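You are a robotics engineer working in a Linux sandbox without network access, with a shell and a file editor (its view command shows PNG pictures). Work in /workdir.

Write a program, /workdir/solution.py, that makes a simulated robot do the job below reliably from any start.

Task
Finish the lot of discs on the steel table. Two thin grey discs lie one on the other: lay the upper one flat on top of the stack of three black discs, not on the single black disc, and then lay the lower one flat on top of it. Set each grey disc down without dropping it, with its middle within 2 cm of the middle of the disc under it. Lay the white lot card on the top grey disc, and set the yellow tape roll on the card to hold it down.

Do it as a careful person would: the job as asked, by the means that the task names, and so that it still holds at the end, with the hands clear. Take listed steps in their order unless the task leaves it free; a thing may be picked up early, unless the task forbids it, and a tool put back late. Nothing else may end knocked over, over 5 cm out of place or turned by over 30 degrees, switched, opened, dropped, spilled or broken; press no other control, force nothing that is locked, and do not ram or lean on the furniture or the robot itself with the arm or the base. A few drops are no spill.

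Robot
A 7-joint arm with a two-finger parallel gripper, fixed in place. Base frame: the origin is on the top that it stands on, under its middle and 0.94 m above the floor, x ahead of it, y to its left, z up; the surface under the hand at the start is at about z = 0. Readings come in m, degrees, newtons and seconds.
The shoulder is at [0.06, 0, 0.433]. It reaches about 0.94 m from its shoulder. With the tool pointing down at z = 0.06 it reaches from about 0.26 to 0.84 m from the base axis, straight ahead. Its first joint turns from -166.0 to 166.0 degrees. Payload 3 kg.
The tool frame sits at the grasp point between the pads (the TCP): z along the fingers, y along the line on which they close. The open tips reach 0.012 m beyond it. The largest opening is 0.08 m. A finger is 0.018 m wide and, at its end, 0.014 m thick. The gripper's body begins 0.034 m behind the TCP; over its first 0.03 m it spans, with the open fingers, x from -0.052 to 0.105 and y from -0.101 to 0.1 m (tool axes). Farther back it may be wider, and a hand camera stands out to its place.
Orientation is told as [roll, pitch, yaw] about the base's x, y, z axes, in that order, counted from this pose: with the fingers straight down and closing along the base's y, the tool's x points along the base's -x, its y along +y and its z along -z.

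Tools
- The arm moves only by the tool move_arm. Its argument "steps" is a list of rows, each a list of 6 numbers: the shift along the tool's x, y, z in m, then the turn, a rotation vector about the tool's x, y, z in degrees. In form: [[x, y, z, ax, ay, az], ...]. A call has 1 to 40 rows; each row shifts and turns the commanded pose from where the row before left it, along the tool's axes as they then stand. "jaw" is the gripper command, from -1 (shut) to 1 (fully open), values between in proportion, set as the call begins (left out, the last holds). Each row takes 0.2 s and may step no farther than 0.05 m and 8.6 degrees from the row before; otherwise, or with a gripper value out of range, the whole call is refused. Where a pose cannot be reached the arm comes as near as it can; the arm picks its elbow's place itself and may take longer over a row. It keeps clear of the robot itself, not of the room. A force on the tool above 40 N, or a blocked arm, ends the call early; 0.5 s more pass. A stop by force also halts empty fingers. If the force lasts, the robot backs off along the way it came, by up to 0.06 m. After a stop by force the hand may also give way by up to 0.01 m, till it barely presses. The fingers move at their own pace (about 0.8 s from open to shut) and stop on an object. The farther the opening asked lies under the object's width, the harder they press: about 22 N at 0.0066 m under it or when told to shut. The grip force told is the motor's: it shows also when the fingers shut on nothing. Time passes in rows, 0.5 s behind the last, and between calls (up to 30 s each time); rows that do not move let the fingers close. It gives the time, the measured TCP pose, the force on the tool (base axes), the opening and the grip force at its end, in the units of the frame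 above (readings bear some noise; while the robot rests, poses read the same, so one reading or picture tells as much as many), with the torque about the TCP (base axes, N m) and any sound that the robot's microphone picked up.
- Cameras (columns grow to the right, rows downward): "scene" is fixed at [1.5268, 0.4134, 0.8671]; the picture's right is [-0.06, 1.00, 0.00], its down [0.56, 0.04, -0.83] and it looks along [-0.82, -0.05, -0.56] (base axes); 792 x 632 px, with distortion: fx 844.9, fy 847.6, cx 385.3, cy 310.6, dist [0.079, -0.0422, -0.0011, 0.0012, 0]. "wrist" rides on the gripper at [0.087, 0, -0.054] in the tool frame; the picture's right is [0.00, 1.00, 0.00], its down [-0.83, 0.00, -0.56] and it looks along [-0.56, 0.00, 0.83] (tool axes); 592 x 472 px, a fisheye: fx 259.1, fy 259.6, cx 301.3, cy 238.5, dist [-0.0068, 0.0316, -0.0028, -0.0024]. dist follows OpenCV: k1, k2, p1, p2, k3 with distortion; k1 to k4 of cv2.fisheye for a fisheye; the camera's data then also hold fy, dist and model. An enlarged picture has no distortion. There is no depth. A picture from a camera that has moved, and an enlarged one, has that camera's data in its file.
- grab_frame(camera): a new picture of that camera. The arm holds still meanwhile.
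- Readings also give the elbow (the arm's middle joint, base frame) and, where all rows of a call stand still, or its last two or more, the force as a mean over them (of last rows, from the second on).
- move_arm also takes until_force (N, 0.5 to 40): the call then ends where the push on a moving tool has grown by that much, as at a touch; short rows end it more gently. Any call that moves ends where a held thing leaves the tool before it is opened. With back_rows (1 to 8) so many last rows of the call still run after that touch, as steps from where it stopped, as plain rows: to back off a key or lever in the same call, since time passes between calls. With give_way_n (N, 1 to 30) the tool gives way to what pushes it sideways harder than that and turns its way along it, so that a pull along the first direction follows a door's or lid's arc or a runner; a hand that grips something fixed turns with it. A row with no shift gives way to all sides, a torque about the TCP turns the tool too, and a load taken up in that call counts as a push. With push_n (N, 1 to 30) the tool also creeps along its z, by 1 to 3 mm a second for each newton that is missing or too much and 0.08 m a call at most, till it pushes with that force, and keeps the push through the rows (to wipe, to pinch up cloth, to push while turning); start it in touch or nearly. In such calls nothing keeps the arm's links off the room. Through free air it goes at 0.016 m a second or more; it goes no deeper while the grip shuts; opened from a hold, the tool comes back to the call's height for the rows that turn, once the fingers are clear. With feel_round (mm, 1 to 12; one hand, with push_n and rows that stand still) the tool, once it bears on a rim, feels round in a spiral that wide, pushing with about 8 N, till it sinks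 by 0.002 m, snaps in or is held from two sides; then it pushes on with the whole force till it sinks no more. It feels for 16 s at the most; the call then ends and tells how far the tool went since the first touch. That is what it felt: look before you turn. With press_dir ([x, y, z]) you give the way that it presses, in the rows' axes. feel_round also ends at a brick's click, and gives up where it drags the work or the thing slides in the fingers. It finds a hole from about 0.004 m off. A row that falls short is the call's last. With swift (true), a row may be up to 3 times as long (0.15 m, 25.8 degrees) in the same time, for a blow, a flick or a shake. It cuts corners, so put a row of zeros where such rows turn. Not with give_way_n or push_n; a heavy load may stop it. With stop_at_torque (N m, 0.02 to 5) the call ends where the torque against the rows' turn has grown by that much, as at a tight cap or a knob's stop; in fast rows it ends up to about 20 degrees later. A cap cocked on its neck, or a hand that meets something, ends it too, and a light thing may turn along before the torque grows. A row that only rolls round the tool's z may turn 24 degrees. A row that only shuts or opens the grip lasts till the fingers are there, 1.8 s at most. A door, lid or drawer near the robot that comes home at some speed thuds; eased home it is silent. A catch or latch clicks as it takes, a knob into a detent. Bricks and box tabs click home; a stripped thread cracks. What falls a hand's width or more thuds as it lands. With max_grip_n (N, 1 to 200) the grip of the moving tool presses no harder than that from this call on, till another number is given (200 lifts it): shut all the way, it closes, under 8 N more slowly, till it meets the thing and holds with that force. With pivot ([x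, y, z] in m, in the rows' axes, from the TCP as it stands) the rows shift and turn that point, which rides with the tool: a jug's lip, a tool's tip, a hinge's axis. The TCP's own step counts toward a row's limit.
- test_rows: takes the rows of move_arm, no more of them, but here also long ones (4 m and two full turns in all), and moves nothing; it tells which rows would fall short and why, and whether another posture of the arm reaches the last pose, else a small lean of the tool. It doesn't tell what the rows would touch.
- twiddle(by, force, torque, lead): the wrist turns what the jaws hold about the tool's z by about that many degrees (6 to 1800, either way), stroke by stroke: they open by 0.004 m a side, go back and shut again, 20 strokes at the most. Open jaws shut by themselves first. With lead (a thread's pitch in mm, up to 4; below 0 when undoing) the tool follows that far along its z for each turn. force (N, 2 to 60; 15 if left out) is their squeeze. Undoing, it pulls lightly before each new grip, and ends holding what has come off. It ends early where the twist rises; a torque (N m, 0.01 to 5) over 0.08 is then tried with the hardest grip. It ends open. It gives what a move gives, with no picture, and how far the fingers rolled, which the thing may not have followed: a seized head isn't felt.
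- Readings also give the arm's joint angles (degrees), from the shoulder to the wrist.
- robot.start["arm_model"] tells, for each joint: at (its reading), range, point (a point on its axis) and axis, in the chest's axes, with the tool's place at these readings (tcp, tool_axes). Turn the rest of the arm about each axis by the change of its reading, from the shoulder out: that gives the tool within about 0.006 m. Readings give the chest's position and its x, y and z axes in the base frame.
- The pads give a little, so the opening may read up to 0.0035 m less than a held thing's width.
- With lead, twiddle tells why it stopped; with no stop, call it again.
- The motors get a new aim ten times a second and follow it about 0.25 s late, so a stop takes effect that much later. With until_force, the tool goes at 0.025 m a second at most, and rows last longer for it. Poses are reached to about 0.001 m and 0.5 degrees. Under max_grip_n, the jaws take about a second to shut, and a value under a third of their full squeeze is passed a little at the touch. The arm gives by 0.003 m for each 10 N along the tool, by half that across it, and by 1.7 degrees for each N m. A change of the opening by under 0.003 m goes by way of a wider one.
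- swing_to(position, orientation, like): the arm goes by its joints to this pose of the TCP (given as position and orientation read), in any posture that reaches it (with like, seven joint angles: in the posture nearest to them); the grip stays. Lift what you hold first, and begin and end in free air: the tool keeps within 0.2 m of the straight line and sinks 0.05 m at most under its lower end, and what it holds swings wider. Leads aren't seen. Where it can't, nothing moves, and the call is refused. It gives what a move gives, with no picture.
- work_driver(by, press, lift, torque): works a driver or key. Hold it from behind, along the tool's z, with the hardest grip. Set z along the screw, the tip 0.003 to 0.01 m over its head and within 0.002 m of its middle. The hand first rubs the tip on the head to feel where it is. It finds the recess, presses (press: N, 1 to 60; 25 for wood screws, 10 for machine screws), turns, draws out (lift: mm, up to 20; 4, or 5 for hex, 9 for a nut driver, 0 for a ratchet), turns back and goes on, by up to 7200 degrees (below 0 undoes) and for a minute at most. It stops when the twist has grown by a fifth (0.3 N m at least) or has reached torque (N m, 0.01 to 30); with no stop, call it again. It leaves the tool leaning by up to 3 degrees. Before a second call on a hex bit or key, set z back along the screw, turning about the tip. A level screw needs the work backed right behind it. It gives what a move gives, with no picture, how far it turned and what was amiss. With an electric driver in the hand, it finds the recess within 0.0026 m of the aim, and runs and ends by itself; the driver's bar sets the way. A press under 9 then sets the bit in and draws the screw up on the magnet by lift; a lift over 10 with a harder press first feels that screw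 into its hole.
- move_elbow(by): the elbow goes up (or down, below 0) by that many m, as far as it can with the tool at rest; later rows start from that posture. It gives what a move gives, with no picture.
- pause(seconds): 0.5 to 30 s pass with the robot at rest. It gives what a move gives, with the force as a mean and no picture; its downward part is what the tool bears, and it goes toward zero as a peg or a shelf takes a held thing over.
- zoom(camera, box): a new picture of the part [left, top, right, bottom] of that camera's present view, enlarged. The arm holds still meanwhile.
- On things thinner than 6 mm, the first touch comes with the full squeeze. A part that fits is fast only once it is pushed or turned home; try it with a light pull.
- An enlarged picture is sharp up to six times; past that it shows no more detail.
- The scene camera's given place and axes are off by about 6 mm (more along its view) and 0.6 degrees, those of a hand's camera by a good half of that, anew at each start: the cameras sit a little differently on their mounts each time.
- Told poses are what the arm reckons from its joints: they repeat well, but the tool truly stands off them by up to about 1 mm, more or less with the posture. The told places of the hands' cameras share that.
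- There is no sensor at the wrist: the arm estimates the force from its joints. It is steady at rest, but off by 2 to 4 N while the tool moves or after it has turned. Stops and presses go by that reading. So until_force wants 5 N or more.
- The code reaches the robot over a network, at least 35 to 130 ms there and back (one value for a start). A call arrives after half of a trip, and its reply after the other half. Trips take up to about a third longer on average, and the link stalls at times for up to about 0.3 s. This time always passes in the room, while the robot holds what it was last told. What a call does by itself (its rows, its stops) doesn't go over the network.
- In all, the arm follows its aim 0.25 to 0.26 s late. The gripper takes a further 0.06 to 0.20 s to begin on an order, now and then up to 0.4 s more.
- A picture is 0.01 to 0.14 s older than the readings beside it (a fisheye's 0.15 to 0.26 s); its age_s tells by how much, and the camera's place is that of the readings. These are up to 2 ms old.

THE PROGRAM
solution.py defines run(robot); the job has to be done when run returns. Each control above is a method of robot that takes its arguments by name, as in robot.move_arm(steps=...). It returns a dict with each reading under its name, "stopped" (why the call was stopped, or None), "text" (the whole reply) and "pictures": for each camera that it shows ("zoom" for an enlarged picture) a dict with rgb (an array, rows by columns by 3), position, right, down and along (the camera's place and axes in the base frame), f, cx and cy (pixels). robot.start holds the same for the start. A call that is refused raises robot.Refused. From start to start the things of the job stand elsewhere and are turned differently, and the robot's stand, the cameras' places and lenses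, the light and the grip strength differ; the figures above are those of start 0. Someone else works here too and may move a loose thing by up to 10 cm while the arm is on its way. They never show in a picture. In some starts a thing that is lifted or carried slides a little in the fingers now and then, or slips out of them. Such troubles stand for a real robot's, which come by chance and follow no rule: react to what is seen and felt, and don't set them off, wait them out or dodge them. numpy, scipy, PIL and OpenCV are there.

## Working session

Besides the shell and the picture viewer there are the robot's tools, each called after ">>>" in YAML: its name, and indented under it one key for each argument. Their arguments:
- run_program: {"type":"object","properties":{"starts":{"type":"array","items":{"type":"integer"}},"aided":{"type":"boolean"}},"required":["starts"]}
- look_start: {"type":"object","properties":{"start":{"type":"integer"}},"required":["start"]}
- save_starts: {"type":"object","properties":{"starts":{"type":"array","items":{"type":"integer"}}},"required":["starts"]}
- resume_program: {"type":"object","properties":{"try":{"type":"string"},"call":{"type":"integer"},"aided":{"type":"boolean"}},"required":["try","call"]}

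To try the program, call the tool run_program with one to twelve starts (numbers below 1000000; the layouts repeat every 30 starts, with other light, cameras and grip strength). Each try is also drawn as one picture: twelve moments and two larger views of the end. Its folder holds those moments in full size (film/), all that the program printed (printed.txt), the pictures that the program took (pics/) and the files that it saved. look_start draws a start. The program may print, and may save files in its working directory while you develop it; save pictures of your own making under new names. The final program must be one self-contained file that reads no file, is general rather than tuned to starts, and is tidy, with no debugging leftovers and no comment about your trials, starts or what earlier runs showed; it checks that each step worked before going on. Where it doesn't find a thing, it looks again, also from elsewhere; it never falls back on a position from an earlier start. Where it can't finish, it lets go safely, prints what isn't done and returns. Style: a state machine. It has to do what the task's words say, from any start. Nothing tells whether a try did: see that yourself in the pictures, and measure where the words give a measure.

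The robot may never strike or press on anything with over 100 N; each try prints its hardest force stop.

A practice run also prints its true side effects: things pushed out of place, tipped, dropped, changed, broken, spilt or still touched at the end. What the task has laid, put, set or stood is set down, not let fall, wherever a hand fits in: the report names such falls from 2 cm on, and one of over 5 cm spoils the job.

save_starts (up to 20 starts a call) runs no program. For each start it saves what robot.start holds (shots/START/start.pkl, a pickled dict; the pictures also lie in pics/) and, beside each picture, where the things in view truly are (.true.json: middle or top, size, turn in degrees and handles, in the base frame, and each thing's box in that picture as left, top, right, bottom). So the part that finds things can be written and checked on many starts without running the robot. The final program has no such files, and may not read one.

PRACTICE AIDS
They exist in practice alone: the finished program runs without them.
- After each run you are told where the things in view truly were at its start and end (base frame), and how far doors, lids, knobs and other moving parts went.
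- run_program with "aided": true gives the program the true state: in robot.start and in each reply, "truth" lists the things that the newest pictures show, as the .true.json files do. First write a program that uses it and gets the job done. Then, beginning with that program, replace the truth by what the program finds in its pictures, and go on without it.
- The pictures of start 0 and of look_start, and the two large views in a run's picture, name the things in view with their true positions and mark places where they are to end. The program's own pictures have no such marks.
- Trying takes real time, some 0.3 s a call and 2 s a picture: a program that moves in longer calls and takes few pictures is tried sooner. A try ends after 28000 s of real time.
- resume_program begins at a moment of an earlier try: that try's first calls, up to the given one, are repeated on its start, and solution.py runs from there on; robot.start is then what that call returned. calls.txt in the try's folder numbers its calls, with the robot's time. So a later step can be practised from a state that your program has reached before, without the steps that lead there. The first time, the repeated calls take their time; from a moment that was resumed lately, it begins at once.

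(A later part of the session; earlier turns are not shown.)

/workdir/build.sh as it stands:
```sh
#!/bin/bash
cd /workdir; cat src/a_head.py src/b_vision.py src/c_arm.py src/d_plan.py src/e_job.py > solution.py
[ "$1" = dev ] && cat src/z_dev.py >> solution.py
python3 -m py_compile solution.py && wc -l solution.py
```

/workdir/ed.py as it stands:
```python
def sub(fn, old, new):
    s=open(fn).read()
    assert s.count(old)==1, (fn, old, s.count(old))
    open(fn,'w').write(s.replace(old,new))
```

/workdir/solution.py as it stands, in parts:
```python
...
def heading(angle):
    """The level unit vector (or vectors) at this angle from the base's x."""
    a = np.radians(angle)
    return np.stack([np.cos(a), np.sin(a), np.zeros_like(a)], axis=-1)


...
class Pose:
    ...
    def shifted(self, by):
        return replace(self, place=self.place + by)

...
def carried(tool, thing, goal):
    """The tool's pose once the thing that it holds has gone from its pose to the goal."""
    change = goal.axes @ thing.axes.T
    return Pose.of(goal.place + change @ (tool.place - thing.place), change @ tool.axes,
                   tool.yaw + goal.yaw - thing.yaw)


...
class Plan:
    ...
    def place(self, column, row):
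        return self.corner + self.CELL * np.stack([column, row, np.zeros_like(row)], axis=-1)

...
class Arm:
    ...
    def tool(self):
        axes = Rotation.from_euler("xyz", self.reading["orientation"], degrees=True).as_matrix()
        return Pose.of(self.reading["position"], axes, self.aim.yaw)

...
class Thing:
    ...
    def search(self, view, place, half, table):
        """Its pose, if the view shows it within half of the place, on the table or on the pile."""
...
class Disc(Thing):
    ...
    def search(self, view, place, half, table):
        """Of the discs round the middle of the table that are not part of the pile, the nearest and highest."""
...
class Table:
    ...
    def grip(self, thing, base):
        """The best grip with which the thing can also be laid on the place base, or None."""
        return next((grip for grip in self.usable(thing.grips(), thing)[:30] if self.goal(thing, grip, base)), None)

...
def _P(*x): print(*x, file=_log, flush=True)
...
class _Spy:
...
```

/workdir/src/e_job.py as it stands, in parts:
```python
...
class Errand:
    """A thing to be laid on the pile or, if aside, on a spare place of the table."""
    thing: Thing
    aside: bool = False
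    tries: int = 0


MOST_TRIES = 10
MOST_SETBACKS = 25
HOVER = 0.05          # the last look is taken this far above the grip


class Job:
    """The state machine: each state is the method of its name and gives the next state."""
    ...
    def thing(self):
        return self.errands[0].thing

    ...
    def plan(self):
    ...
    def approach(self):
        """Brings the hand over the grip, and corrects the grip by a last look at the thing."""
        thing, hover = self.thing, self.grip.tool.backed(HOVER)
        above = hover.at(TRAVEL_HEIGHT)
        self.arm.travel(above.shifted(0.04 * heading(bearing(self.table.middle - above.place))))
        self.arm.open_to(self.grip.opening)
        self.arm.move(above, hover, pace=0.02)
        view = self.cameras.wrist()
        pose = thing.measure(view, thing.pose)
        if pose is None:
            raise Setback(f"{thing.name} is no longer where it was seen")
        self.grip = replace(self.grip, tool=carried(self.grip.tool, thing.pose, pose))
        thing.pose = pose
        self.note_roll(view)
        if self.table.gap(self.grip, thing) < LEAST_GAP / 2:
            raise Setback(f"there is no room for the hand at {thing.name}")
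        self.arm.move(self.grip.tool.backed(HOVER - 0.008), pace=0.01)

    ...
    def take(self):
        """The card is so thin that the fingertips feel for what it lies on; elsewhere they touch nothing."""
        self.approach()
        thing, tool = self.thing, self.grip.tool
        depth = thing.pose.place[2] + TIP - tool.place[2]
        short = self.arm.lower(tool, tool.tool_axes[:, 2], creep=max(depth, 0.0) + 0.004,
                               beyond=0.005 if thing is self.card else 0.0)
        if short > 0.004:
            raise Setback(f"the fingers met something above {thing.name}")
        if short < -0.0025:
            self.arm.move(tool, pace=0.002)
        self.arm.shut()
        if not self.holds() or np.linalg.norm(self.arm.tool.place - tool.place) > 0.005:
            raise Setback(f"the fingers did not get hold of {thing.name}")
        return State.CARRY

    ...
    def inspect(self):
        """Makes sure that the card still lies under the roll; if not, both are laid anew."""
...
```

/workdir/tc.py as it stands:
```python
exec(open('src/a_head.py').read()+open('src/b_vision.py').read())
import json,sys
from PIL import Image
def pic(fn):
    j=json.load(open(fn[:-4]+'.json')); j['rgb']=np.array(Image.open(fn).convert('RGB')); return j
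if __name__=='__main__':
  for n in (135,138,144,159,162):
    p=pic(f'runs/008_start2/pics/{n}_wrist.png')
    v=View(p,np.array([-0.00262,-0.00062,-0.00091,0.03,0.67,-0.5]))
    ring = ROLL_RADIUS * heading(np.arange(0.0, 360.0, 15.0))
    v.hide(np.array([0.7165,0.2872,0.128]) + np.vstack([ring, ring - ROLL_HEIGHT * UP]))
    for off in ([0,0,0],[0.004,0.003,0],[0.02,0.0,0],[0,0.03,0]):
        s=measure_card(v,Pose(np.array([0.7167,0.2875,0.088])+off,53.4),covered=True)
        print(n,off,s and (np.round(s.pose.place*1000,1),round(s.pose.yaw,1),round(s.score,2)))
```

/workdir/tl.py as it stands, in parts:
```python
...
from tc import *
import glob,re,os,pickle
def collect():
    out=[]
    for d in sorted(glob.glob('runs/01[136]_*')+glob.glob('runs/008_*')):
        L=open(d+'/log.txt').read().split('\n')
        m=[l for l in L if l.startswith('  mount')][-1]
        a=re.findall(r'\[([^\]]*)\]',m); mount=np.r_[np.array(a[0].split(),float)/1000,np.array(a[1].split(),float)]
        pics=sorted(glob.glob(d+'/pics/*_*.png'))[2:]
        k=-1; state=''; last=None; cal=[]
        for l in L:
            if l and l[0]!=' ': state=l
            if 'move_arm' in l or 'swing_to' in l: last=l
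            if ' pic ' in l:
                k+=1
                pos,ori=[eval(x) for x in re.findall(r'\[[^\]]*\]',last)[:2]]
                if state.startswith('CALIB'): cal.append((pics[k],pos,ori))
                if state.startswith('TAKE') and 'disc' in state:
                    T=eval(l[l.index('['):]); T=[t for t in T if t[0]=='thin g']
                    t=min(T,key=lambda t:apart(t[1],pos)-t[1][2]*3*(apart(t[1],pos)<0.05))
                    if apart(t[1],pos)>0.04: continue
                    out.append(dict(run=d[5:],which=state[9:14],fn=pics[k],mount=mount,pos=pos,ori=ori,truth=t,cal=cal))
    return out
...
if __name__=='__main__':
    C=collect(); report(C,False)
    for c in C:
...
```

>>> run_program:
  starts: [20,21,23,27,29,10]
  aided: true

```text
start 20: the program ran to its end; ended at 210 s after 118 calls; force stops 0; side effects: none; picture: runs/017_start20/film.png
truly, at the start (base frame, m): thin grey disc middle [0.29, 0.318, 0.02], turned -135.0 degrees; black disc middle [0.746, 0.322, 0.05], turned -125.0 degrees; thin grey disc middle [0.325, 0.269, 0.007], turned -135.0 degrees; index card middle [0.567, 0.556, 0.001], turned 94.0 degrees; tape roll middle [0.516, 0.375, 0.02], turned -135.0 degrees; marker quill middle [0.527, -0.039, 0.223], slid to -0.0 (shut 0.0, open 0.055)
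truly, at the end (base frame, m): thin grey disc middle [0.747, 0.322, 0.067], turned 175.0 degrees; black disc middle [0.746, 0.322, 0.05], turned -125.0 degrees; thin grey disc middle [0.747, 0.323, 0.08], turned -155.0 degrees; index card middle [0.748, 0.322, 0.087], turned 70.0 degrees; tape roll middle [0.748, 0.324, 0.108], turned -155.0 degrees; marker quill middle [0.527, -0.039, 0.223], slid to -0.0 (shut 0.0, open 0.055); black disc middle [0.746, 0.319, 0.03], turned -125.0 degrees; black disc middle [0.744, 0.324, 0.01], turned -127.0 degrees; marker head middle [0.437, -0.129, 0.304], turned to 0.0 degrees (shut -100.0, open 100.0)
truly, parts that move: marker quill slides from 0 (shut) to 55 (open) mm: -0 at the start, -0 to -0 on the way, -0 at the end; marker head turns from -100 (shut) to 100 (open) degrees: 0 at the start, 0 to 0 on the way, 0 at the end
The lot is finished.

start 21: the program ran to its end; ended at 224 s after 128 calls; force stops 0; side effects: none; picture: runs/017_start21/film.png
truly, at the start (base frame, m): thin grey disc middle [0.29, 0.318, 0.02], turned -135.0 degrees; black disc middle [0.746, 0.322, 0.05], turned -125.0 degrees; thin grey disc middle [0.325, 0.269, 0.007], turned -135.0 degrees; index card middle [0.442, 0.496, 0.001], turned 41.0 degrees; tape roll middle [0.498, 0.615, 0.02], turned 82.0 degrees; marker quill middle [0.527, -0.039, 0.223], slid to -0.0 (shut 0.0, open 0.055); black disc middle [0.746, 0.319, 0.03], turned -125.0 degrees; marker head middle [0.437, -0.129, 0.304], turned to 0.0 degrees (shut -100.0, open 100.0); black disc middle [0.744, 0.324, 0.01], turned -127.0 degrees; air valve middle [0.75, 0.043, 0.023], turned -115.0 degrees
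truly, at the end (base frame, m): thin grey disc middle [0.747, 0.322, 0.067], turned 175.0 degrees; black disc middle [0.746, 0.322, 0.05], turned -125.0 degrees; thin grey disc middle [0.747, 0.323, 0.08], turned 115.0 degrees; index card middle [0.747, 0.323, 0.087], turned 25.0 degrees; tape roll middle [0.748, 0.322, 0.108], turned 47.0 degrees; marker quill middle [0.527, -0.039, 0.223], slid to -0.0 (shut 0.0, open 0.055); black disc middle [0.746, 0.319, 0.03], turned -125.0 degrees; black disc middle [0.744, 0.324, 0.01], turned -127.0 degrees
truly, parts that move: marker quill slides from 0 (shut) to 55 (open) mm: -0 at the start, -0 to -0 on the way, -0 at the end; marker head turns from -100 (shut) to 100 (open) degrees: 0 at the start, 0 to 0 on the way, 0 at the end
TAKE: the lot card is no longer where it was seen
The lot is finished.

start 23: the program ran to its end; ended at 214 s after 117 calls; force stops 0; side effects: none; picture: runs/017_start23/film.png
truly, at the start (base frame, m): thin grey disc middle [0.254, 0.283, 0.02], turned -135.0 degrees; black disc middle [0.711, 0.287, 0.05], turned -125.0 degrees; thin grey disc middle [0.29, 0.233, 0.007], turned -135.0 degrees; index card middle [0.551, 0.624, 0.001], turned -137.0 degrees; tape roll middle [0.481, 0.34, 0.02], turned -135.0 degrees
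truly, at the end (base frame, m): thin grey disc middle [0.712, 0.287, 0.067], turned -156.0 degrees; black disc middle [0.711, 0.287, 0.05], turned -125.0 degrees; thin grey disc middle [0.713, 0.287, 0.08], turned -156.0 degrees; index card middle [0.713, 0.288, 0.087], turned -171.0 degrees; tape roll middle [0.714, 0.288, 0.108], turned -156.0 degrees; marker quill middle [0.491, -0.074, 0.223], slid to -0.0 (shut 0.0, open 0.055); black disc middle [0.711, 0.284, 0.03], turned -125.0 degrees; black disc middle [0.708, 0.288, 0.01], turned -127.0 degrees; marker head middle [0.402, -0.164, 0.304], turned to 0.0 degrees (shut -100.0, open 100.0)
truly, parts that move: marker quill slides from 0 (shut) to 55 (open) mm: -0 at the start, -0 to -0 on the way, -0 at the end; marker head turns from -100 (shut) to 100 (open) degrees: 0 at the start, 0 to 0 on the way, 0 at the end
The lot is finished.

start 27: the program ran to its end; ended at 214 s after 117 calls; force stops 0; side effects: none; picture: runs/017_start27/film.png
truly, at the start (base frame, m): thin grey disc middle [0.29, 0.318, 0.02], turned -135.0 degrees; black disc middle [0.746, 0.322, 0.05], turned -125.0 degrees; thin grey disc middle [0.325, 0.269, 0.007], turned -135.0 degrees; index card middle [0.579, 0.535, 0.001], turned 167.0 degrees; tape roll middle [0.413, 0.516, 0.02], turned -167.0 degrees; marker quill middle [0.527, -0.039, 0.223], slid to -0.0 (shut 0.0, open 0.055); marker pilot tube middle [0.461, -0.104, 0.45]; marker head middle [0.437, -0.129, 0.304], turned to 0.0 degrees (shut -100.0, open 100.0); air valve middle [0.75, 0.042, 0.023], turned -115.0 degrees
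truly, at the end (base frame, m): thin grey disc middle [0.747, 0.321, 0.067], turned 175.0 degrees; black disc middle [0.746, 0.322, 0.05], turned -125.0 degrees; thin grey disc middle [0.747, 0.321, 0.08], turned -155.0 degrees; index card middle [0.747, 0.323, 0.087], turned 146.0 degrees; tape roll middle [0.746, 0.32, 0.108], turned 158.0 degrees; marker quill middle [0.527, -0.039, 0.223], slid to -0.0 (shut 0.0, open 0.055); black disc middle [0.746, 0.319, 0.03], turned -125.0 degrees; black disc middle [0.744, 0.324, 0.01], turned -127.0 degrees; marker head middle [0.437, -0.129, 0.304], turned to 0.0 degrees (shut -100.0, open 100.0); marker pilot tube middle [0.461, -0.104, 0.45]
truly, parts that move: marker quill slides from 0 (shut) to 55 (open) mm: -0 at the start, -0 to -0 on the way, -0 at the end; marker head turns from -100 (shut) to 100 (open) degrees: 0 at the start, 0 to 0 on the way, 0 at the end
The lot is finished.

start 29: the program ran to its end; ended at 229 s after 128 calls; force stops 0; side effects: none; picture: runs/017_start29/film.png
truly, at the start (base frame, m): thin grey disc middle [0.29, 0.318, 0.02], turned -135.0 degrees; black disc middle [0.746, 0.322, 0.05], turned -125.0 degrees; thin grey disc middle [0.325, 0.269, 0.007], turned -135.0 degrees; index card middle [0.502, 0.586, 0.001], turned -24.0 degrees; tape roll middle [0.461, 0.458, 0.02], turned 142.0 degrees
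truly, at the end (base frame, m): thin grey disc middle [0.748, 0.322, 0.067], turned 176.0 degrees; black disc middle [0.746, 0.322, 0.05], turned -125.0 degrees; thin grey disc middle [0.749, 0.322, 0.08], turned 115.0 degrees; index card middle [0.75, 0.323, 0.087], turned -50.0 degrees; tape roll middle [0.75, 0.323, 0.108], turned 121.0 degrees; marker quill middle [0.527, -0.039, 0.223], slid to -0.0 (shut 0.0, open 0.055); black disc middle [0.746, 0.319, 0.03], turned -125.0 degrees; black disc middle [0.744, 0.324, 0.01], turned -127.0 degrees
truly, parts that move: marker quill slides from 0 (shut) to 55 (open) mm: -0 at the start, -0 to -0 on the way, -0 at the end; marker head turns from -100 (shut) to 100 (open) degrees: 0 at the start, 0 to 0 on the way, 0 at the end
TAKE: the tape roll is no longer where it was seen
The lot is finished.

start 10: the program ran to its end; ended at 223 s after 118 calls; force stops 0; side effects: none; picture: runs/017_start10/film.png
truly, at the start (base frame, m): thin grey disc middle [0.325, 0.354, 0.02], turned -135.0 degrees; black disc middle [0.781, 0.357, 0.05], turned -125.0 degrees; thin grey disc middle [0.361, 0.304, 0.007], turned -135.0 degrees; index card middle [0.515, 0.61, 0.001], turned 82.0 degrees; tape roll middle [0.566, 0.497, 0.02], turned -136.0 degrees; marker quill middle [0.562, -0.003, 0.223], slid to -0.0 (shut 0.0, open 0.055); marker head middle [0.472, -0.093, 0.304], turned to 0.0 degrees (shut -100.0, open 100.0); black disc middle [0.782, 0.355, 0.03], turned -125.0 degrees; black disc middle [0.779, 0.359, 0.01], turned -127.0 degrees
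truly, at the end (base frame, m): thin grey disc middle [0.781, 0.357, 0.067], turned 86.0 degrees; black disc middle [0.781, 0.357, 0.05], turned -125.0 degrees; thin grey disc middle [0.78, 0.358, 0.08], turned -94.0 degrees; index card middle [0.753, 0.343, 0.087], turned 56.0 degrees; tape roll middle [0.754, 0.345, 0.108], turned -155.0 degrees; marker quill middle [0.562, -0.003, 0.223], slid to -0.0 (shut 0.0, open 0.055); black disc middle [0.782, 0.355, 0.03], turned -125.0 degrees; black disc middle [0.779, 0.359, 0.01], turned -127.0 degrees; marker head middle [0.472, -0.093, 0.304], turned to 0.0 degrees (shut -100.0, open 100.0)
truly, parts that move: marker quill slides from 0 (shut) to 55 (open) mm: -0 at the start, -0 to -0 on the way, -0 at the end; marker head turns from -100 (shut) to 100 (open) degrees: 0 at the start, 0 to 0 on the way, 0 at the end
The lot is finished.
```

```bash
cd /workdir; for d in runs/017_*; do echo $d; grep -E "mount" $d/log.txt; grep -A5 "^SET_DOWN.*disc" $d/log.txt | grep move_arm | sed 's/the commanded.*//' | cut -c1-220; done; sed -i "s#glob.glob('runs/01\[136\]_\*')+glob.glob('runs/008_\*')#glob.glob(sys.argv[1])#; s#^import glob#import sys,glob#; s#report(C,False)#report(C,True); sys.exit()#" tl.py; python3 tl.py 'runs/017_*'
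```

```text
runs/017_start10
  mount [-2.78  2.44  0.08] [-0.26  0.12  0.07] [781.8, 357.7, 60.0] y174.3 t0.0 miss 0.366
   38 move_arm n7 {'until_force': 6.0} t 69.3 [0.7492, 0.3416, 0.0793] [-1.1, 0.0, -63.5] F [0.5, 0.6, -17.7] op 0.0462 g 25.2 q3 -22.7 q4 52.5  
   39 move_arm n21 {'until_force': 6.0} t 73.2 [0.7511, 0.343, 0.0741] [0.0, 0.0, -63.6] F [-6.6, -1.8, -1.7] op 0.0462 g 24.9 q3 -22.5 q4 52.5 stopped in row 17: touch; 
   40 move_arm n1 {'jaw': 0.4} t 74.7 [0.7512, 0.3431, 0.0745] [0.0, -0.1, -63.6] F [-0.9, 0.7, 0.1] op 0.0564 g 0.0 q3 -22.5 q4 52.4  
   41 move_arm n5 {} t 76.4 [0.7512, 0.3422, 0.0994] [0.0, -0.1, -63.6] F [-0.4, 0.2, -1.4] op 0.0564 g 0.1 q3 -22.8 q4 55.9  
   61 move_arm n6 {'until_force': 6.0} t 122.8 [0.7485, 0.3421, 0.0933] [1.2, 0.0, 116.4] F [0.9, -0.8, -16.8] op 0.0462 g 25.2 q3 10.4 q4 55.1  
   62 move_arm n22 {'until_force': 6.0} t 125.7 [0.7501, 0.3433, 0.0873] [0.1, 0.1, 116.4] F [-1.0, -0.3, -6.6] op 0.0462 g 25.1 q3 10.3 q4 55.4 stopped in row 12: touch; 
   63 move_arm n1 {'jaw': 0.4} t 127.2 [0.7503, 0.3434, 0.0876] [0.1, 0.0, 116.4] F [0.5, 0.1, -1.0] op 0.0564 g 0.0 q3 10.3 q4 55.3  
   64 move_arm n5 {} t 128.8 [0.7502, 0.3435, 0.1133] [0.1, 0.0, 116.4] F [0.3, -1.2, -1.9] op 0.0564 g 0.1 q3 10.6 q4 58.2  
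runs/017_start20
  mount [-3.87  1.64  6.21] [-0.36  0.2  -0.11] [746.9, 322.2, 60.0] y-5.5 t0.0 miss 0.375
   38 move_arm n6 {'until_force': 6.0} t 65.4 [0.7608, 0.2907, 0.0803] [-1.1, 0.0, 25.2] F [0.2, 1.0, -18.0] op 0.0461 g 32.7 q3 -6.8 q4 61.9  
   39 move_arm n23 {'until_force': 6.0} t 70.6 [0.7613, 0.2914, 0.074] [0.0, 0.1, 25.3] F [-1.1, -0.7, -2.6] op 0.0461 g 32.5 q3 -6.0 q4 60.5 stopped in row 23: touch; 
   40 move_arm n1 {'jaw': 0.4} t 71.5 [0.7614, 0.2915, 0.0742] [0.0, 0.0, 25.3] F [0.0, 0.3, -0.1] op 0.0562 g 0.0 q3 -6.0 q4 60.5  
   41 move_arm n5 {} t 73.0 [0.7613, 0.2913, 0.0987] [0.0, 0.1, 25.3] F [-0.8, -0.5, -0.7] op 0.0562 g 0.0 q3 -6.1 q4 63.1  
   61 move_arm n6 {'until_force': 6.0} t 115.0 [0.7191, 0.3417, 0.0926] [1.1, 0.1, 55.1] F [0.1, -0.1, -18.2] op 0.0461 g 33.3 q3 -5.5 q4 69.8  
   62 move_arm n22 {'until_force': 6.0} t 118.6 [0.7199, 0.3423, 0.0869] [0.2, 0.0, 54.9] F [-1.0, -1.7, -3.8] op 0.0461 g 33.0 q3 -5.9 q4 69.5 stopped in row 15: touch; 
   63 move_arm n1 {'jaw': 0.4} t 120.0 [0.7202, 0.3424, 0.0873] [0.1, -0.1, 54.9] F [0.3, 0.3, 0.0] op 0.0562 g 0.0 q3 -5.9 q4 69.5  
   64 move_arm n5 {} t 121.5 [0.7195, 0.3418, 0.112] [0.1, 0.0, 54.9] F [0.0, 0.2, -0.7] op 0.0562 g 0.1 q3 -6.0 q4 71.8  
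runs/017_start21
  mount [ 2.52  0.81 -7.53] [-0.06  0.14 -0.39] [746.8, 322.9, 60.0] y114.6 t0.0 miss 0.392
   38 move_arm n6 {'until_force': 6.0} t 65.3 [0.7609, 0.2917, 0.0804] [-1.0, 0.1, 25.3] F [-0.4, -1.2, -17.1] op 0.0463 g 28.8 q3 -7.0 q4 61.5  
   39 move_arm n22 {'until_force': 6.0} t 70.3 [0.7611, 0.2916, 0.0739] [0.0, 0.0, 25.4] F [-1.7, -2.0, -4.8] op 0.0463 g 29.3 q3 -6.3 q4 60.6 stopped in row 22: touch; 
   40 move_arm n1 {'jaw': 0.4} t 71.7 [0.7614, 0.2918, 0.0744] [0.0, 0.0, 25.4] F [3.5, 1.1, 0.6] op 0.0563 g 0.0 q3 -6.3 q4 60.5  
   41 move_arm n5 {} t 73.2 [0.761, 0.2916, 0.0992] [0.0, 0.1, 25.4] F [1.7, 0.8, -1.3] op 0.0563 g 0.0 q3 -6.4 q4 63.2  
   61 move_arm n7 {'until_force': 6.0} t 114.2 [0.7613, 0.2918, 0.092] [-1.0, 0.0, 25.3] F [2.0, 0.6, -17.7] op 0.0463 g 28.7 q3 -18.8 q4 62.0  
   62 move_arm n22 {'until_force': 6.0} t 118.5 [0.7614, 0.292, 0.0875] [0.1, 0.0, 25.4] F [-4.2, -0.7, -4.3] op 0.0463 g 28.9 q3 -18.0 q4 61.3 stopped in row 19: touch; 
   63 move_arm n1 {'jaw': 0.4} t 119.9 [0.7619, 0.2922, 0.0877] [0.1, -0.1, 25.4] F [-0.7, 0.2, -1.6] op 0.0563 g 0.1 q3 -18.0 q4 61.3  
   64 move_arm n5 {} t 121.4 [0.7618, 0.2922, 0.1122] [0.1, 0.0, 25.4] F [-0.1, 0.4, -1.3] op 0.0563 g 0.0 q3 -18.3 q4 63.5  
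runs/017_start23
  mount [-2.59 -1.15 -1.76] [-0.09  0.11 -0.2 ] [711.5, 287.2, 60.0] y54.5 t0.0 miss 0.343
   38 move_arm n7 {'until_force': 6.0} t 68.7 [0.7399, 0.2669, 0.0793] [-1.0, 0.1, 53.8] F [-0.5, -0.9, -18.3] op 0.0462 g 33.6 q3 -2.0 q4 75.0  
   39 move_arm n22 {'until_force': 6.0} t 73.9 [0.7399, 0.2672, 0.0737] [-0.1, 0.0, 54.0] F [2.9, -0.1, -2.6] op 0.0462 g 33.5 q3 -1.3 q4 73.8 stopped in row 22: touch; 
   40 move_arm n1 {'jaw': 0.4} t 74.9 [0.7396, 0.267, 0.0738] [-0.1, 0.0, 54.0] F [3.3, -1.4, -0.6] op 0.0562 g 0.2 q3 -1.3 q4 73.9  
   41 move_arm n5 {} t 76.5 [0.7392, 0.267, 0.0985] [-0.1, 0.0, 54.0] F [2.7, 1.3, -1.5] op 0.0562 g 0.0 q3 -1.3 q4 76.1  
   61 move_arm n7 {'until_force': 6.0} t 119.2 [0.7411, 0.2674, 0.0928] [-1.0, -0.1, 54.0] F [0.6, -2.5, -17.2] op 0.0462 g 33.7 q3 -2.3 q4 75.8  
   62 move_arm n21 {'until_force': 6.0} t 123.8 [0.7406, 0.2674, 0.0871] [0.0, -0.1, 54.1] F [-3.7, -0.3, -2.7] op 0.0462 g 34.3 q3 -1.7 q4 74.7 stopped in row 20: touch; 
   63 move_arm n1 {'jaw': 0.4} t 125.0 [0.7406, 0.2674, 0.0872] [0.0, -0.1, 53.6] F [-1.1, -0.2, -1.5] op 0.0562 g 0.1 q3 -1.8 q4 74.7  
   64 move_arm n5 {} t 126.6 [0.7413, 0.2675, 0.1124] [0.0, -0.1, 53.6] F [0.1, 0.6, -2.4] op 0.0562 g 0.0 q3 -1.7 q4 76.3  
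runs/017_start27
  mount [ 0.08  1.01 -2.99] [-0.75  0.64  0.29] [746.0, 322.0, 60.0] y54.5 t0.0 miss 0.384
   38 move_arm n7 {'until_force': 6.0} t 65.6 [0.7603, 0.2906, 0.0785] [-1.2, -0.1, 25.3] F [1.1, 0.5, -19.2] op 0.0462 g 29.6 q3 -6.8 q4 62.1  
   39 move_arm n21 {'until_force': 6.0} t 70.3 [0.7605, 0.2906, 0.0732] [-0.1, 0.0, 25.4] F [-3.4, -2.0, 1.4] op 0.0462 g 29.3 q3 -5.9 q4 61.1  
   40 move_arm n1 {'jaw': 0.4} t 72.3 [0.7605, 0.2906, 0.0733] [-0.1, 0.0, 25.4] F [0.9, 0.1, -0.1] op 0.0563 g 0.1 q3 -5.9 q4 61.1  
   41 move_arm n5 {} t 73.9 [0.7607, 0.2911, 0.0957] [-0.1, 0.0, 25.4] F [0.6, -0.6, -0.5] op 0.0563 g 0.1 q3 -6.0 q4 63.2  
   61 move_arm n7 {'until_force': 6.0} t 116.7 [0.7169, 0.3398, 0.0916] [0.9, 0.1, 55.2] F [0.2, 0.3, -18.6] op 0.0462 g 30.2 q3 -5.9 q4 70.9  
   62 move_arm n21 {'until_force': 6.0} t 120.0 [0.7185, 0.3408, 0.0865] [0.1, 0.0, 55.0] F [-1.6, -0.3, -4.5] op 0.0462 g 30.5 q3 -6.2 q4 70.3 stopped in row 14: touch; 
   63 move_arm n1 {'jaw': 0.4} t 121.5 [0.7187, 0.3409, 0.0868] [0.1, 0.0, 55.0] F [0.6, 1.7, 0.9] op 0.0563 g 0.1 q3 -6.2 q4 70.2  
   64 move_arm n5 {} t 123.1 [0.7186, 0.3406, 0.1122] [0.1, 0.0, 55.0] F [-0.5, 1.1, 1.3] op 0.0563 g 0.1 q3 -6.3 q4 72.4  
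runs/017_start29
  mount [ 0.17 -0.13  4.46] [ 0.19 -0.01  0.38] [747.2, 322.9, 60.0] y114.5 t0.0 miss 0.362
   38 move_arm n7 {'until_force': 6.0} t 67.4 [0.7618, 0.2916, 0.0795] [-1.2, 0.2, 25.4] F [0.7, -0.5, -16.0] op 0.0462 g 38.1 q3 -7.2 q4 60.7  
   39 move_arm n21 {'until_force': 6.0} t 70.8 [0.7624, 0.2919, 0.0736] [-0.1, 0.2, 25.6] F [-2.9, 0.2, -6.7] op 0.0462 g 38.2 q3 -6.4 q4 59.5 stopped in row 14: touch; 
   40 move_arm n1 {'jaw': 0.4} t 72.2 [0.7626, 0.2919, 0.0738] [-0.1, 0.2, 25.6] F [-1.1, -1.0, 0.1] op 0.0561 g 0.1 q3 -6.4 q4 59.5  
   41 move_arm n5 {} t 73.8 [0.7616, 0.2914, 0.0992] [-0.1, 0.2, 25.1] F [-0.7, -1.2, -2.3] op 0.0561 g 0.0 q3 -6.5 q4 62.8  
   61 move_arm n7 {'until_force': 6.0} t 115.5 [0.7637, 0.2918, 0.0928] [-1.2, -0.1, 25.0] F [0.1, 0.6, -16.8] op 0.0462 g 38.4 q3 -19.0 q4 61.2  
   62 move_arm n22 {'until_force': 6.0} t 120.4 [0.7632, 0.292, 0.0873] [0.1, -0.1, 25.2] F [-2.7, -1.7, -2.4] op 0.0462 g 37.8 q3 -17.9 q4 60.6 stopped in row 21: touch; 
   63 move_arm n1 {'jaw': 0.4} t 121.8 [0.7633, 0.292, 0.0874] [0.1, -0.1, 25.2] F [0.8, -0.6, 0.2] op 0.0561 g 0.0 q3 -17.9 q4 60.5  
   64 move_arm n5 {} t 123.4 [0.7633, 0.2927, 0.1126] [0.1, -0.1, 25.3] F [-0.6, -0.5, -2.1] op 0.0561 g 0.0 q3 -18.2 q4 62.9  
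017_start10 upper n 6 [ 0.8  0.4 -0.4  0. ] yaw 75
017_start10 lower n 6 [-0.6  0.7 -0.2 -0.2] yaw 75
017_start20 upper n 6 [ 0.7  0.9 -0.   0.1] yaw 75
017_start20 lower n 6 [ 1.  -0.1  0.   0.2] yaw 75
017_start21 upper n 6 [0.6 1.4 0.  0.3] yaw 75
017_start21 lower n 6 [ 1.   0.2 -0.4  0.3] yaw 135
017_start23 upper n 6 [1.1 0.7 0.  0.2] yaw 75
017_start23 lower n 6 [ 0.4  1.2 -0.1 -0.1] yaw 75
017_start27 upper n 6 [-0.1  0.   0.8  0.2] yaw 75
017_start27 lower n 6 [-0.3 -0.8 -0.4 -0.1] yaw 75
017_start29 upper n 6 [ 0.9  1.4 -0.1  0.2] yaw 75
017_start29 lower n 6 [ 1.4  0.8 -0.4  0.2] yaw 135
('lower', 75) 4 mean [ 0.14  0.26 -0.16 -0.06] sd [0.64 0.76 0.15 0.15]
('lower', 135) 2 mean [ 1.2   0.51 -0.38  0.22] sd [0.18 0.28 0.   0.05]
('upper', 75) 6 mean [0.65 0.8  0.04 0.15] sd [0.38 0.52 0.35 0.09]
```

```bash
cd /workdir; cat > /tmp/p2.py <<'EOF'
from ed import sub
J='src/e_job.py'
sub(J,'''    tries: int = 0
''','''    tries: int = 0
    misses: int = 0

    @property
    def nudge(self):
        """After the fingers have missed twice, each new grip is set a little to another side."""
        return (self.misses >= 2) * 0.001 * heading(140.0 * self.misses)
''')
sub(J,'''        self.grip = replace(self.grip, tool=carried(self.grip.tool, thing.pose, pose))
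''','''        self.grip = replace(self.grip, tool=carried(self.grip.tool, thing.pose, pose).shifted(self.errands[0].nudge))
''')
sub(J,'''        if short > 0.004:
            raise''','''        if short > 0.004:
            self.errands[0].misses += 1
            raise''')
EOF
PYTHONPATH=. python3 /tmp/p2.py
cat > src/z_slip.py <<'EOF'

# dev: injected slip-outs
import os as _os, zlib as _zlib
_PLANS = PLANS
class _Slip:
    def __init__(s, r):
        s.r = r; s.start = r.start; s.Refused = r.Refused; s.job = None; s.k = 0
        cwd = _os.getcwd(); _P('cwd', cwd)
        import re; m = re.search(r'start(\d+)', cwd)
        key = int(m.group(1)) if m else _zlib.crc32(np.asarray(r.start['pictures']['scene']['rgb']).tobytes())
        s.plan = dict(_PLANS[key % len(_PLANS)]); _P('plan', s.plan)
    def __getattr__(s, name): return getattr(s.r, name)
    def move_arm(s, **k):
        import inspect
        names = [f.function for f in inspect.stack(0)]
        if 'carry' in names:
            th = s.job.thing; key = th.name.split()[1] + str(int(s.job.arm.aim.place[2] > s.job.grip.tool.place[2] + 0.015))
            if key in s.plan:
                f = s.plan.pop(key); n = max(1, int(round(f * len(k['steps']))))
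                s.r.move_arm(steps=k['steps'][:n])
                s.r.move_arm(steps=[[0.0]*6], jaw=2*s.job.grip.opening/0.08-1)
                l = dict(s.r.move_arm(steps=[[0.0]*6], jaw=-1.0)); l['stopped'] = 'INJECTED slip'
                return l
        return s.r.move_arm(**k)
def run(robot):
    r = _Slip(_Spy(robot)); j = Job(r); r.job = j; j.run()
EOF
cat > slip.sh <<'EOF'
#!/bin/bash
cd /workdir; ./build.sh dev; sed "s/^_PLANS = PLANS/_PLANS = $1/" src/z_slip.py >> solution.py; python3 -m py_compile solution.py
EOF
chmod +x slip.sh
./slip.sh "[dict(upper0=0.5, lot1=0.3, tape0=0.9), dict(upper1=0.2, lot0=0.6, tape1=0.3), dict(upper1=0.5, lot1=0.6, tape1=0.9), dict(lower1=0.75, lot1=0.85, tape1=0.5), dict(lower1=0.4, lot1=0.5, tape1=0.7), dict(upper1=0.9, lower0=0.9, lot1=0.72, tape1=0.6)]"
```

```text
1368 solution.py
```

>>> run_program:
  starts: [0,1,2,3,4,5]
  aided: true

```text
start 0: the program ran to its end; ended at 365 s after 207 calls; force stops 0; side effects: card was dropped, not set down; index card was let fall 8 cm into its place; picture: runs/018_start0/film.png
truly, at the start (base frame, m): thin grey disc middle [0.29, 0.318, 0.02], turned -135.0 degrees; black disc middle [0.746, 0.322, 0.05], turned -125.0 degrees; thin grey disc middle [0.325, 0.269, 0.007], turned -135.0 degrees; index card middle [0.641, 0.598, 0.001], turned -50.0 degrees; tape roll middle [0.499, 0.571, 0.02], turned 146.0 degrees
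truly, at the end (base frame, m): thin grey disc middle [0.747, 0.323, 0.067], turned 175.0 degrees; black disc middle [0.746, 0.322, 0.05], turned -125.0 degrees; thin grey disc middle [0.748, 0.323, 0.08], turned -155.0 degrees; index card middle [0.617, 0.498, 0.01], turned -55.0 degrees; tape roll middle [0.367, 0.315, 0.02], turned 132.0 degrees; marker quill middle [0.527, -0.039, 0.223], slid to -0.0 (shut 0.0, open 0.055); black disc middle [0.746, 0.319, 0.03], turned -125.0 degrees; air valve middle [0.75, 0.043, 0.023], turned -115.0 degrees; black disc middle [0.744, 0.324, 0.01], turned -127.0 degrees; marker head middle [0.437, -0.129, 0.304], turned to 0.0 degrees (shut -100.0, open 100.0); marker pilot tube middle [0.461, -0.104, 0.45]; black disc middle [1.004, 0.071, 0.01], turned -105.0 degrees
truly, parts that move: marker quill slides from 0 (shut) to 55 (open) mm: -0 at the start, -0 to -0 on the way, -0 at the end; marker head turns from -100 (shut) to 100 (open) degrees: 0 at the start, 0 to 0 on the way, 0 at the end
CARRY: the arm was stopped (INJECTED slip)
TAKE: the fingers met something above the upper grey disc
CARRY: the arm was stopped (INJECTED slip)
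CARRY: the arm was stopped (INJECTED slip)
FIND: the lot card is not to be seen
Not laid on the stack: the lot card, the tape roll

start 1: the program ran to its end; ended at 435 s after 231 calls; force stops 0; side effects: tape roll tipped; picture: runs/018_start1/film.png
truly, at the start (base frame, m): thin grey disc middle [0.48, 0.02, 0.02], turned -180.0 degrees; black disc middle [0.805, -0.3, 0.05], turned -170.0 degrees; thin grey disc middle [0.47, -0.04, 0.007], turned 180.0 degrees; index card middle [0.919, 0.061, 0.001], turned -72.0 degrees; tape roll middle [0.815, -0.044, 0.02], turned 178.0 degrees; marker quill middle [0.395, -0.4, 0.223], slid to -0.0 (shut 0.0, open 0.055); marker head middle [0.268, -0.4, 0.304], turned to 0.0 degrees (shut -100.0, open 100.0); air valve middle [0.61, -0.5, 0.023], turned -160.0 degrees; black disc middle [0.804, -0.302, 0.03], turned -170.0 degrees; black disc middle [0.805, -0.297, 0.01], turned -172.0 degrees
truly, at the end (base frame, m): thin grey disc middle [0.802, -0.299, 0.067], turned 158.0 degrees; black disc middle [0.805, -0.3, 0.05], turned -170.0 degrees; thin grey disc middle [0.801, -0.299, 0.08], turned -142.0 degrees; index card middle [0.778, -0.292, 0.087], turned -97.0 degrees; tape roll middle [0.779, -0.291, 0.108], turned 3.0 degrees; marker quill middle [0.395, -0.4, 0.223], slid to -0.0 (shut 0.0, open 0.055); marker head middle [0.268, -0.4, 0.304], turned to 0.0 degrees (shut -100.0, open 100.0); black disc middle [0.804, -0.302, 0.03], turned -170.0 degrees; black disc middle [0.805, -0.297, 0.01], turned -172.0 degrees
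truly, parts that move: marker quill slides from 0 (shut) to 55 (open) mm: -0 at the start, -0 to -0 on the way, -0 at the end; marker head turns from -100 (shut) to 100 (open) degrees: 0 at the start, 0 to 0 on the way, 0 at the end
CARRY: the arm was stopped (INJECTED slip)
CARRY: the arm was stopped (INJECTED slip)
CARRY: the arm was stopped (INJECTED slip)
TAKE: the tape roll is no longer where it was seen
The lot is finished.

start 2: the program ran to its end; ended at 193 s after 111 calls; force stops 0; side effects: none; picture: runs/018_start2/film.png
truly, at the start (base frame, m): thin grey disc middle [0.254, 0.283, 0.02], turned -135.0 degrees; black disc middle [0.711, 0.287, 0.05], turned -125.0 degrees; thin grey disc middle [0.29, 0.233, 0.007], turned -135.0 degrees; index card middle [0.528, 0.516, 0.001], turned -100.0 degrees; tape roll middle [0.366, 0.502, 0.02], turned -36.0 degrees
truly, at the end (base frame, m): thin grey disc middle [0.713, 0.286, 0.067], turned -156.0 degrees; black disc middle [0.711, 0.287, 0.05], turned -125.0 degrees; thin grey disc middle [0.715, 0.287, 0.08], turned -156.0 degrees; index card middle [0.64, 0.378, 0.087], turned -116.0 degrees; tape roll middle [0.366, 0.502, 0.02], turned -36.0 degrees; black disc middle [0.711, 0.284, 0.03], turned -125.0 degrees; black disc middle [0.708, 0.288, 0.01], turned -127.0 degrees; air valve middle [0.714, 0.007, 0.023], turned -115.0 degrees; marker quill middle [0.491, -0.074, 0.223], slid to -0.0 (shut 0.0, open 0.055)
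truly, parts that move: marker quill slides from 0 (shut) to 55 (open) mm: -0 at the start, -0 to -0 on the way, -0 at the end; marker head turns from -100 (shut) to 100 (open) degrees: 0 at the start, 0 to 0 on the way, 0 at the end
CARRY: the arm was stopped (INJECTED slip)
CARRY: the arm was stopped (INJECTED slip)
PLAN: the lot card is out of reach
Not laid on the stack: the lot card, the tape roll

start 3: the program ran to its end; ended at 348 s after 192 calls; force stops 0; side effects: none; picture: runs/018_start3/film.png
truly, at the start (base frame, m): thin grey disc middle [0.29, 0.318, 0.02], turned -135.0 degrees; black disc middle [0.746, 0.322, 0.05], turned -125.0 degrees; thin grey disc middle [0.325, 0.269, 0.007], turned -135.0 degrees; index card middle [0.447, 0.525, 0.001], turned -160.0 degrees; tape roll middle [0.516, 0.375, 0.02], turned -135.0 degrees
truly, at the end (base frame, m): thin grey disc middle [0.747, 0.323, 0.067], turned 175.0 degrees; black disc middle [0.746, 0.322, 0.05], turned -125.0 degrees; thin grey disc middle [0.748, 0.324, 0.08], turned 175.0 degrees; index card middle [0.746, 0.326, 0.087], turned 160.0 degrees; tape roll middle [0.745, 0.327, 0.108], turned -154.0 degrees; marker quill middle [0.527, -0.039, 0.223], slid to -0.0 (shut 0.0, open 0.055); black disc middle [0.746, 0.319, 0.03], turned -125.0 degrees; black disc middle [0.744, 0.324, 0.01], turned -127.0 degrees
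truly, parts that move: marker quill slides from 0 (shut) to 55 (open) mm: -0 at the start, -0 to -0 on the way, -0 at the end; marker head turns from -100 (shut) to 100 (open) degrees: 0 at the start, 0 to 0 on the way, 0 at the end
CARRY: the arm was stopped (INJECTED slip)
TAKE: the lot card is no longer where it was seen
CARRY: the arm was stopped (INJECTED slip)
CARRY: the arm was stopped (INJECTED slip)
The lot is finished.

start 4: the program ran to its end; ended at 156 s after 88 calls; force stops 0; side effects: none; picture: runs/018_start4/film.png
truly, at the start (base frame, m): thin grey disc middle [0.29, 0.318, 0.02], turned -135.0 degrees; black disc middle [0.746, 0.322, 0.05], turned -125.0 degrees; thin grey disc middle [0.325, 0.269, 0.007], turned -135.0 degrees; index card middle [0.527, 0.558, 0.001], turned 40.0 degrees; tape roll middle [0.491, 0.426, 0.02], turned -84.0 degrees
truly, at the end (base frame, m): thin grey disc middle [0.747, 0.321, 0.067], turned 175.0 degrees; black disc middle [0.746, 0.322, 0.05], turned -125.0 degrees; thin grey disc middle [0.501, 0.289, 0.051], turned -155.0 degrees; index card middle [0.527, 0.558, 0.001], turned 40.0 degrees; tape roll middle [0.491, 0.426, 0.02], turned -84.0 degrees; marker quill middle [0.527, -0.039, 0.223], slid to -0.0 (shut 0.0, open 0.055); air valve middle [0.75, 0.042, 0.023], turned -115.0 degrees; black disc middle [0.746, 0.319, 0.03], turned -125.0 degrees; black disc middle [0.744, 0.324, 0.01], turned -127.0 degrees; marker head middle [0.437, -0.129, 0.304], turned to 0.0 degrees (shut -100.0, open 100.0); black disc middle [1.004, 0.071, 0.01], turned -105.0 degrees
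truly, parts that move: marker quill slides from 0 (shut) to 55 (open) mm: -0 at the start, -0 to -0 on the way, -0 at the end; marker head turns from -100 (shut) to 100 (open) degrees: 0 at the start, 0 to 0 on the way, 0 at the end
CARRY: the arm was stopped (INJECTED slip)
FIND: the lower grey disc is not to be seen
Not laid on the stack: the lower grey disc, the lot card, the tape roll

start 5: the program ran to its end; ended at 361 s after 200 calls; force stops 0; side effects: none; picture: runs/018_start5/film.png
truly, at the start (base frame, m): thin grey disc middle [0.29, 0.318, 0.02], turned -135.0 degrees; black disc middle [0.746, 0.322, 0.05], turned -125.0 degrees; thin grey disc middle [0.325, 0.269, 0.007], turned -135.0 degrees; index card middle [0.467, 0.611, 0.001], turned 32.0 degrees; tape roll middle [0.554, 0.456, 0.02], turned 137.0 degrees; marker quill middle [0.527, -0.039, 0.223], slid to -0.0 (shut 0.0, open 0.055)
truly, at the end (base frame, m): thin grey disc middle [0.747, 0.322, 0.067], turned 175.0 degrees; black disc middle [0.746, 0.322, 0.05], turned -125.0 degrees; thin grey disc middle [0.748, 0.322, 0.08], turned 175.0 degrees; index card middle [0.749, 0.322, 0.087], turned -5.0 degrees; tape roll middle [0.749, 0.324, 0.108], turned 117.0 degrees; marker quill middle [0.527, -0.039, 0.223], slid to -0.0 (shut 0.0, open 0.055); black disc middle [0.746, 0.319, 0.03], turned -125.0 degrees; black disc middle [0.744, 0.324, 0.01], turned -127.0 degrees; marker head middle [0.437, -0.129, 0.304], turned to 0.0 degrees (shut -100.0, open 100.0)
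truly, parts that move: marker quill slides from 0 (shut) to 55 (open) mm: -0 at the start, -0 to -0 on the way, -0 at the end; marker head turns from -100 (shut) to 100 (open) degrees: 0 at the start, 0 to 0 on the way, 0 at the end
CARRY: the arm was stopped (INJECTED slip)
CARRY: the arm was stopped (INJECTED slip)
CARRY: the arm was stopped (INJECTED slip)
CARRY: the arm was stopped (INJECTED slip)
The lot is finished.
```

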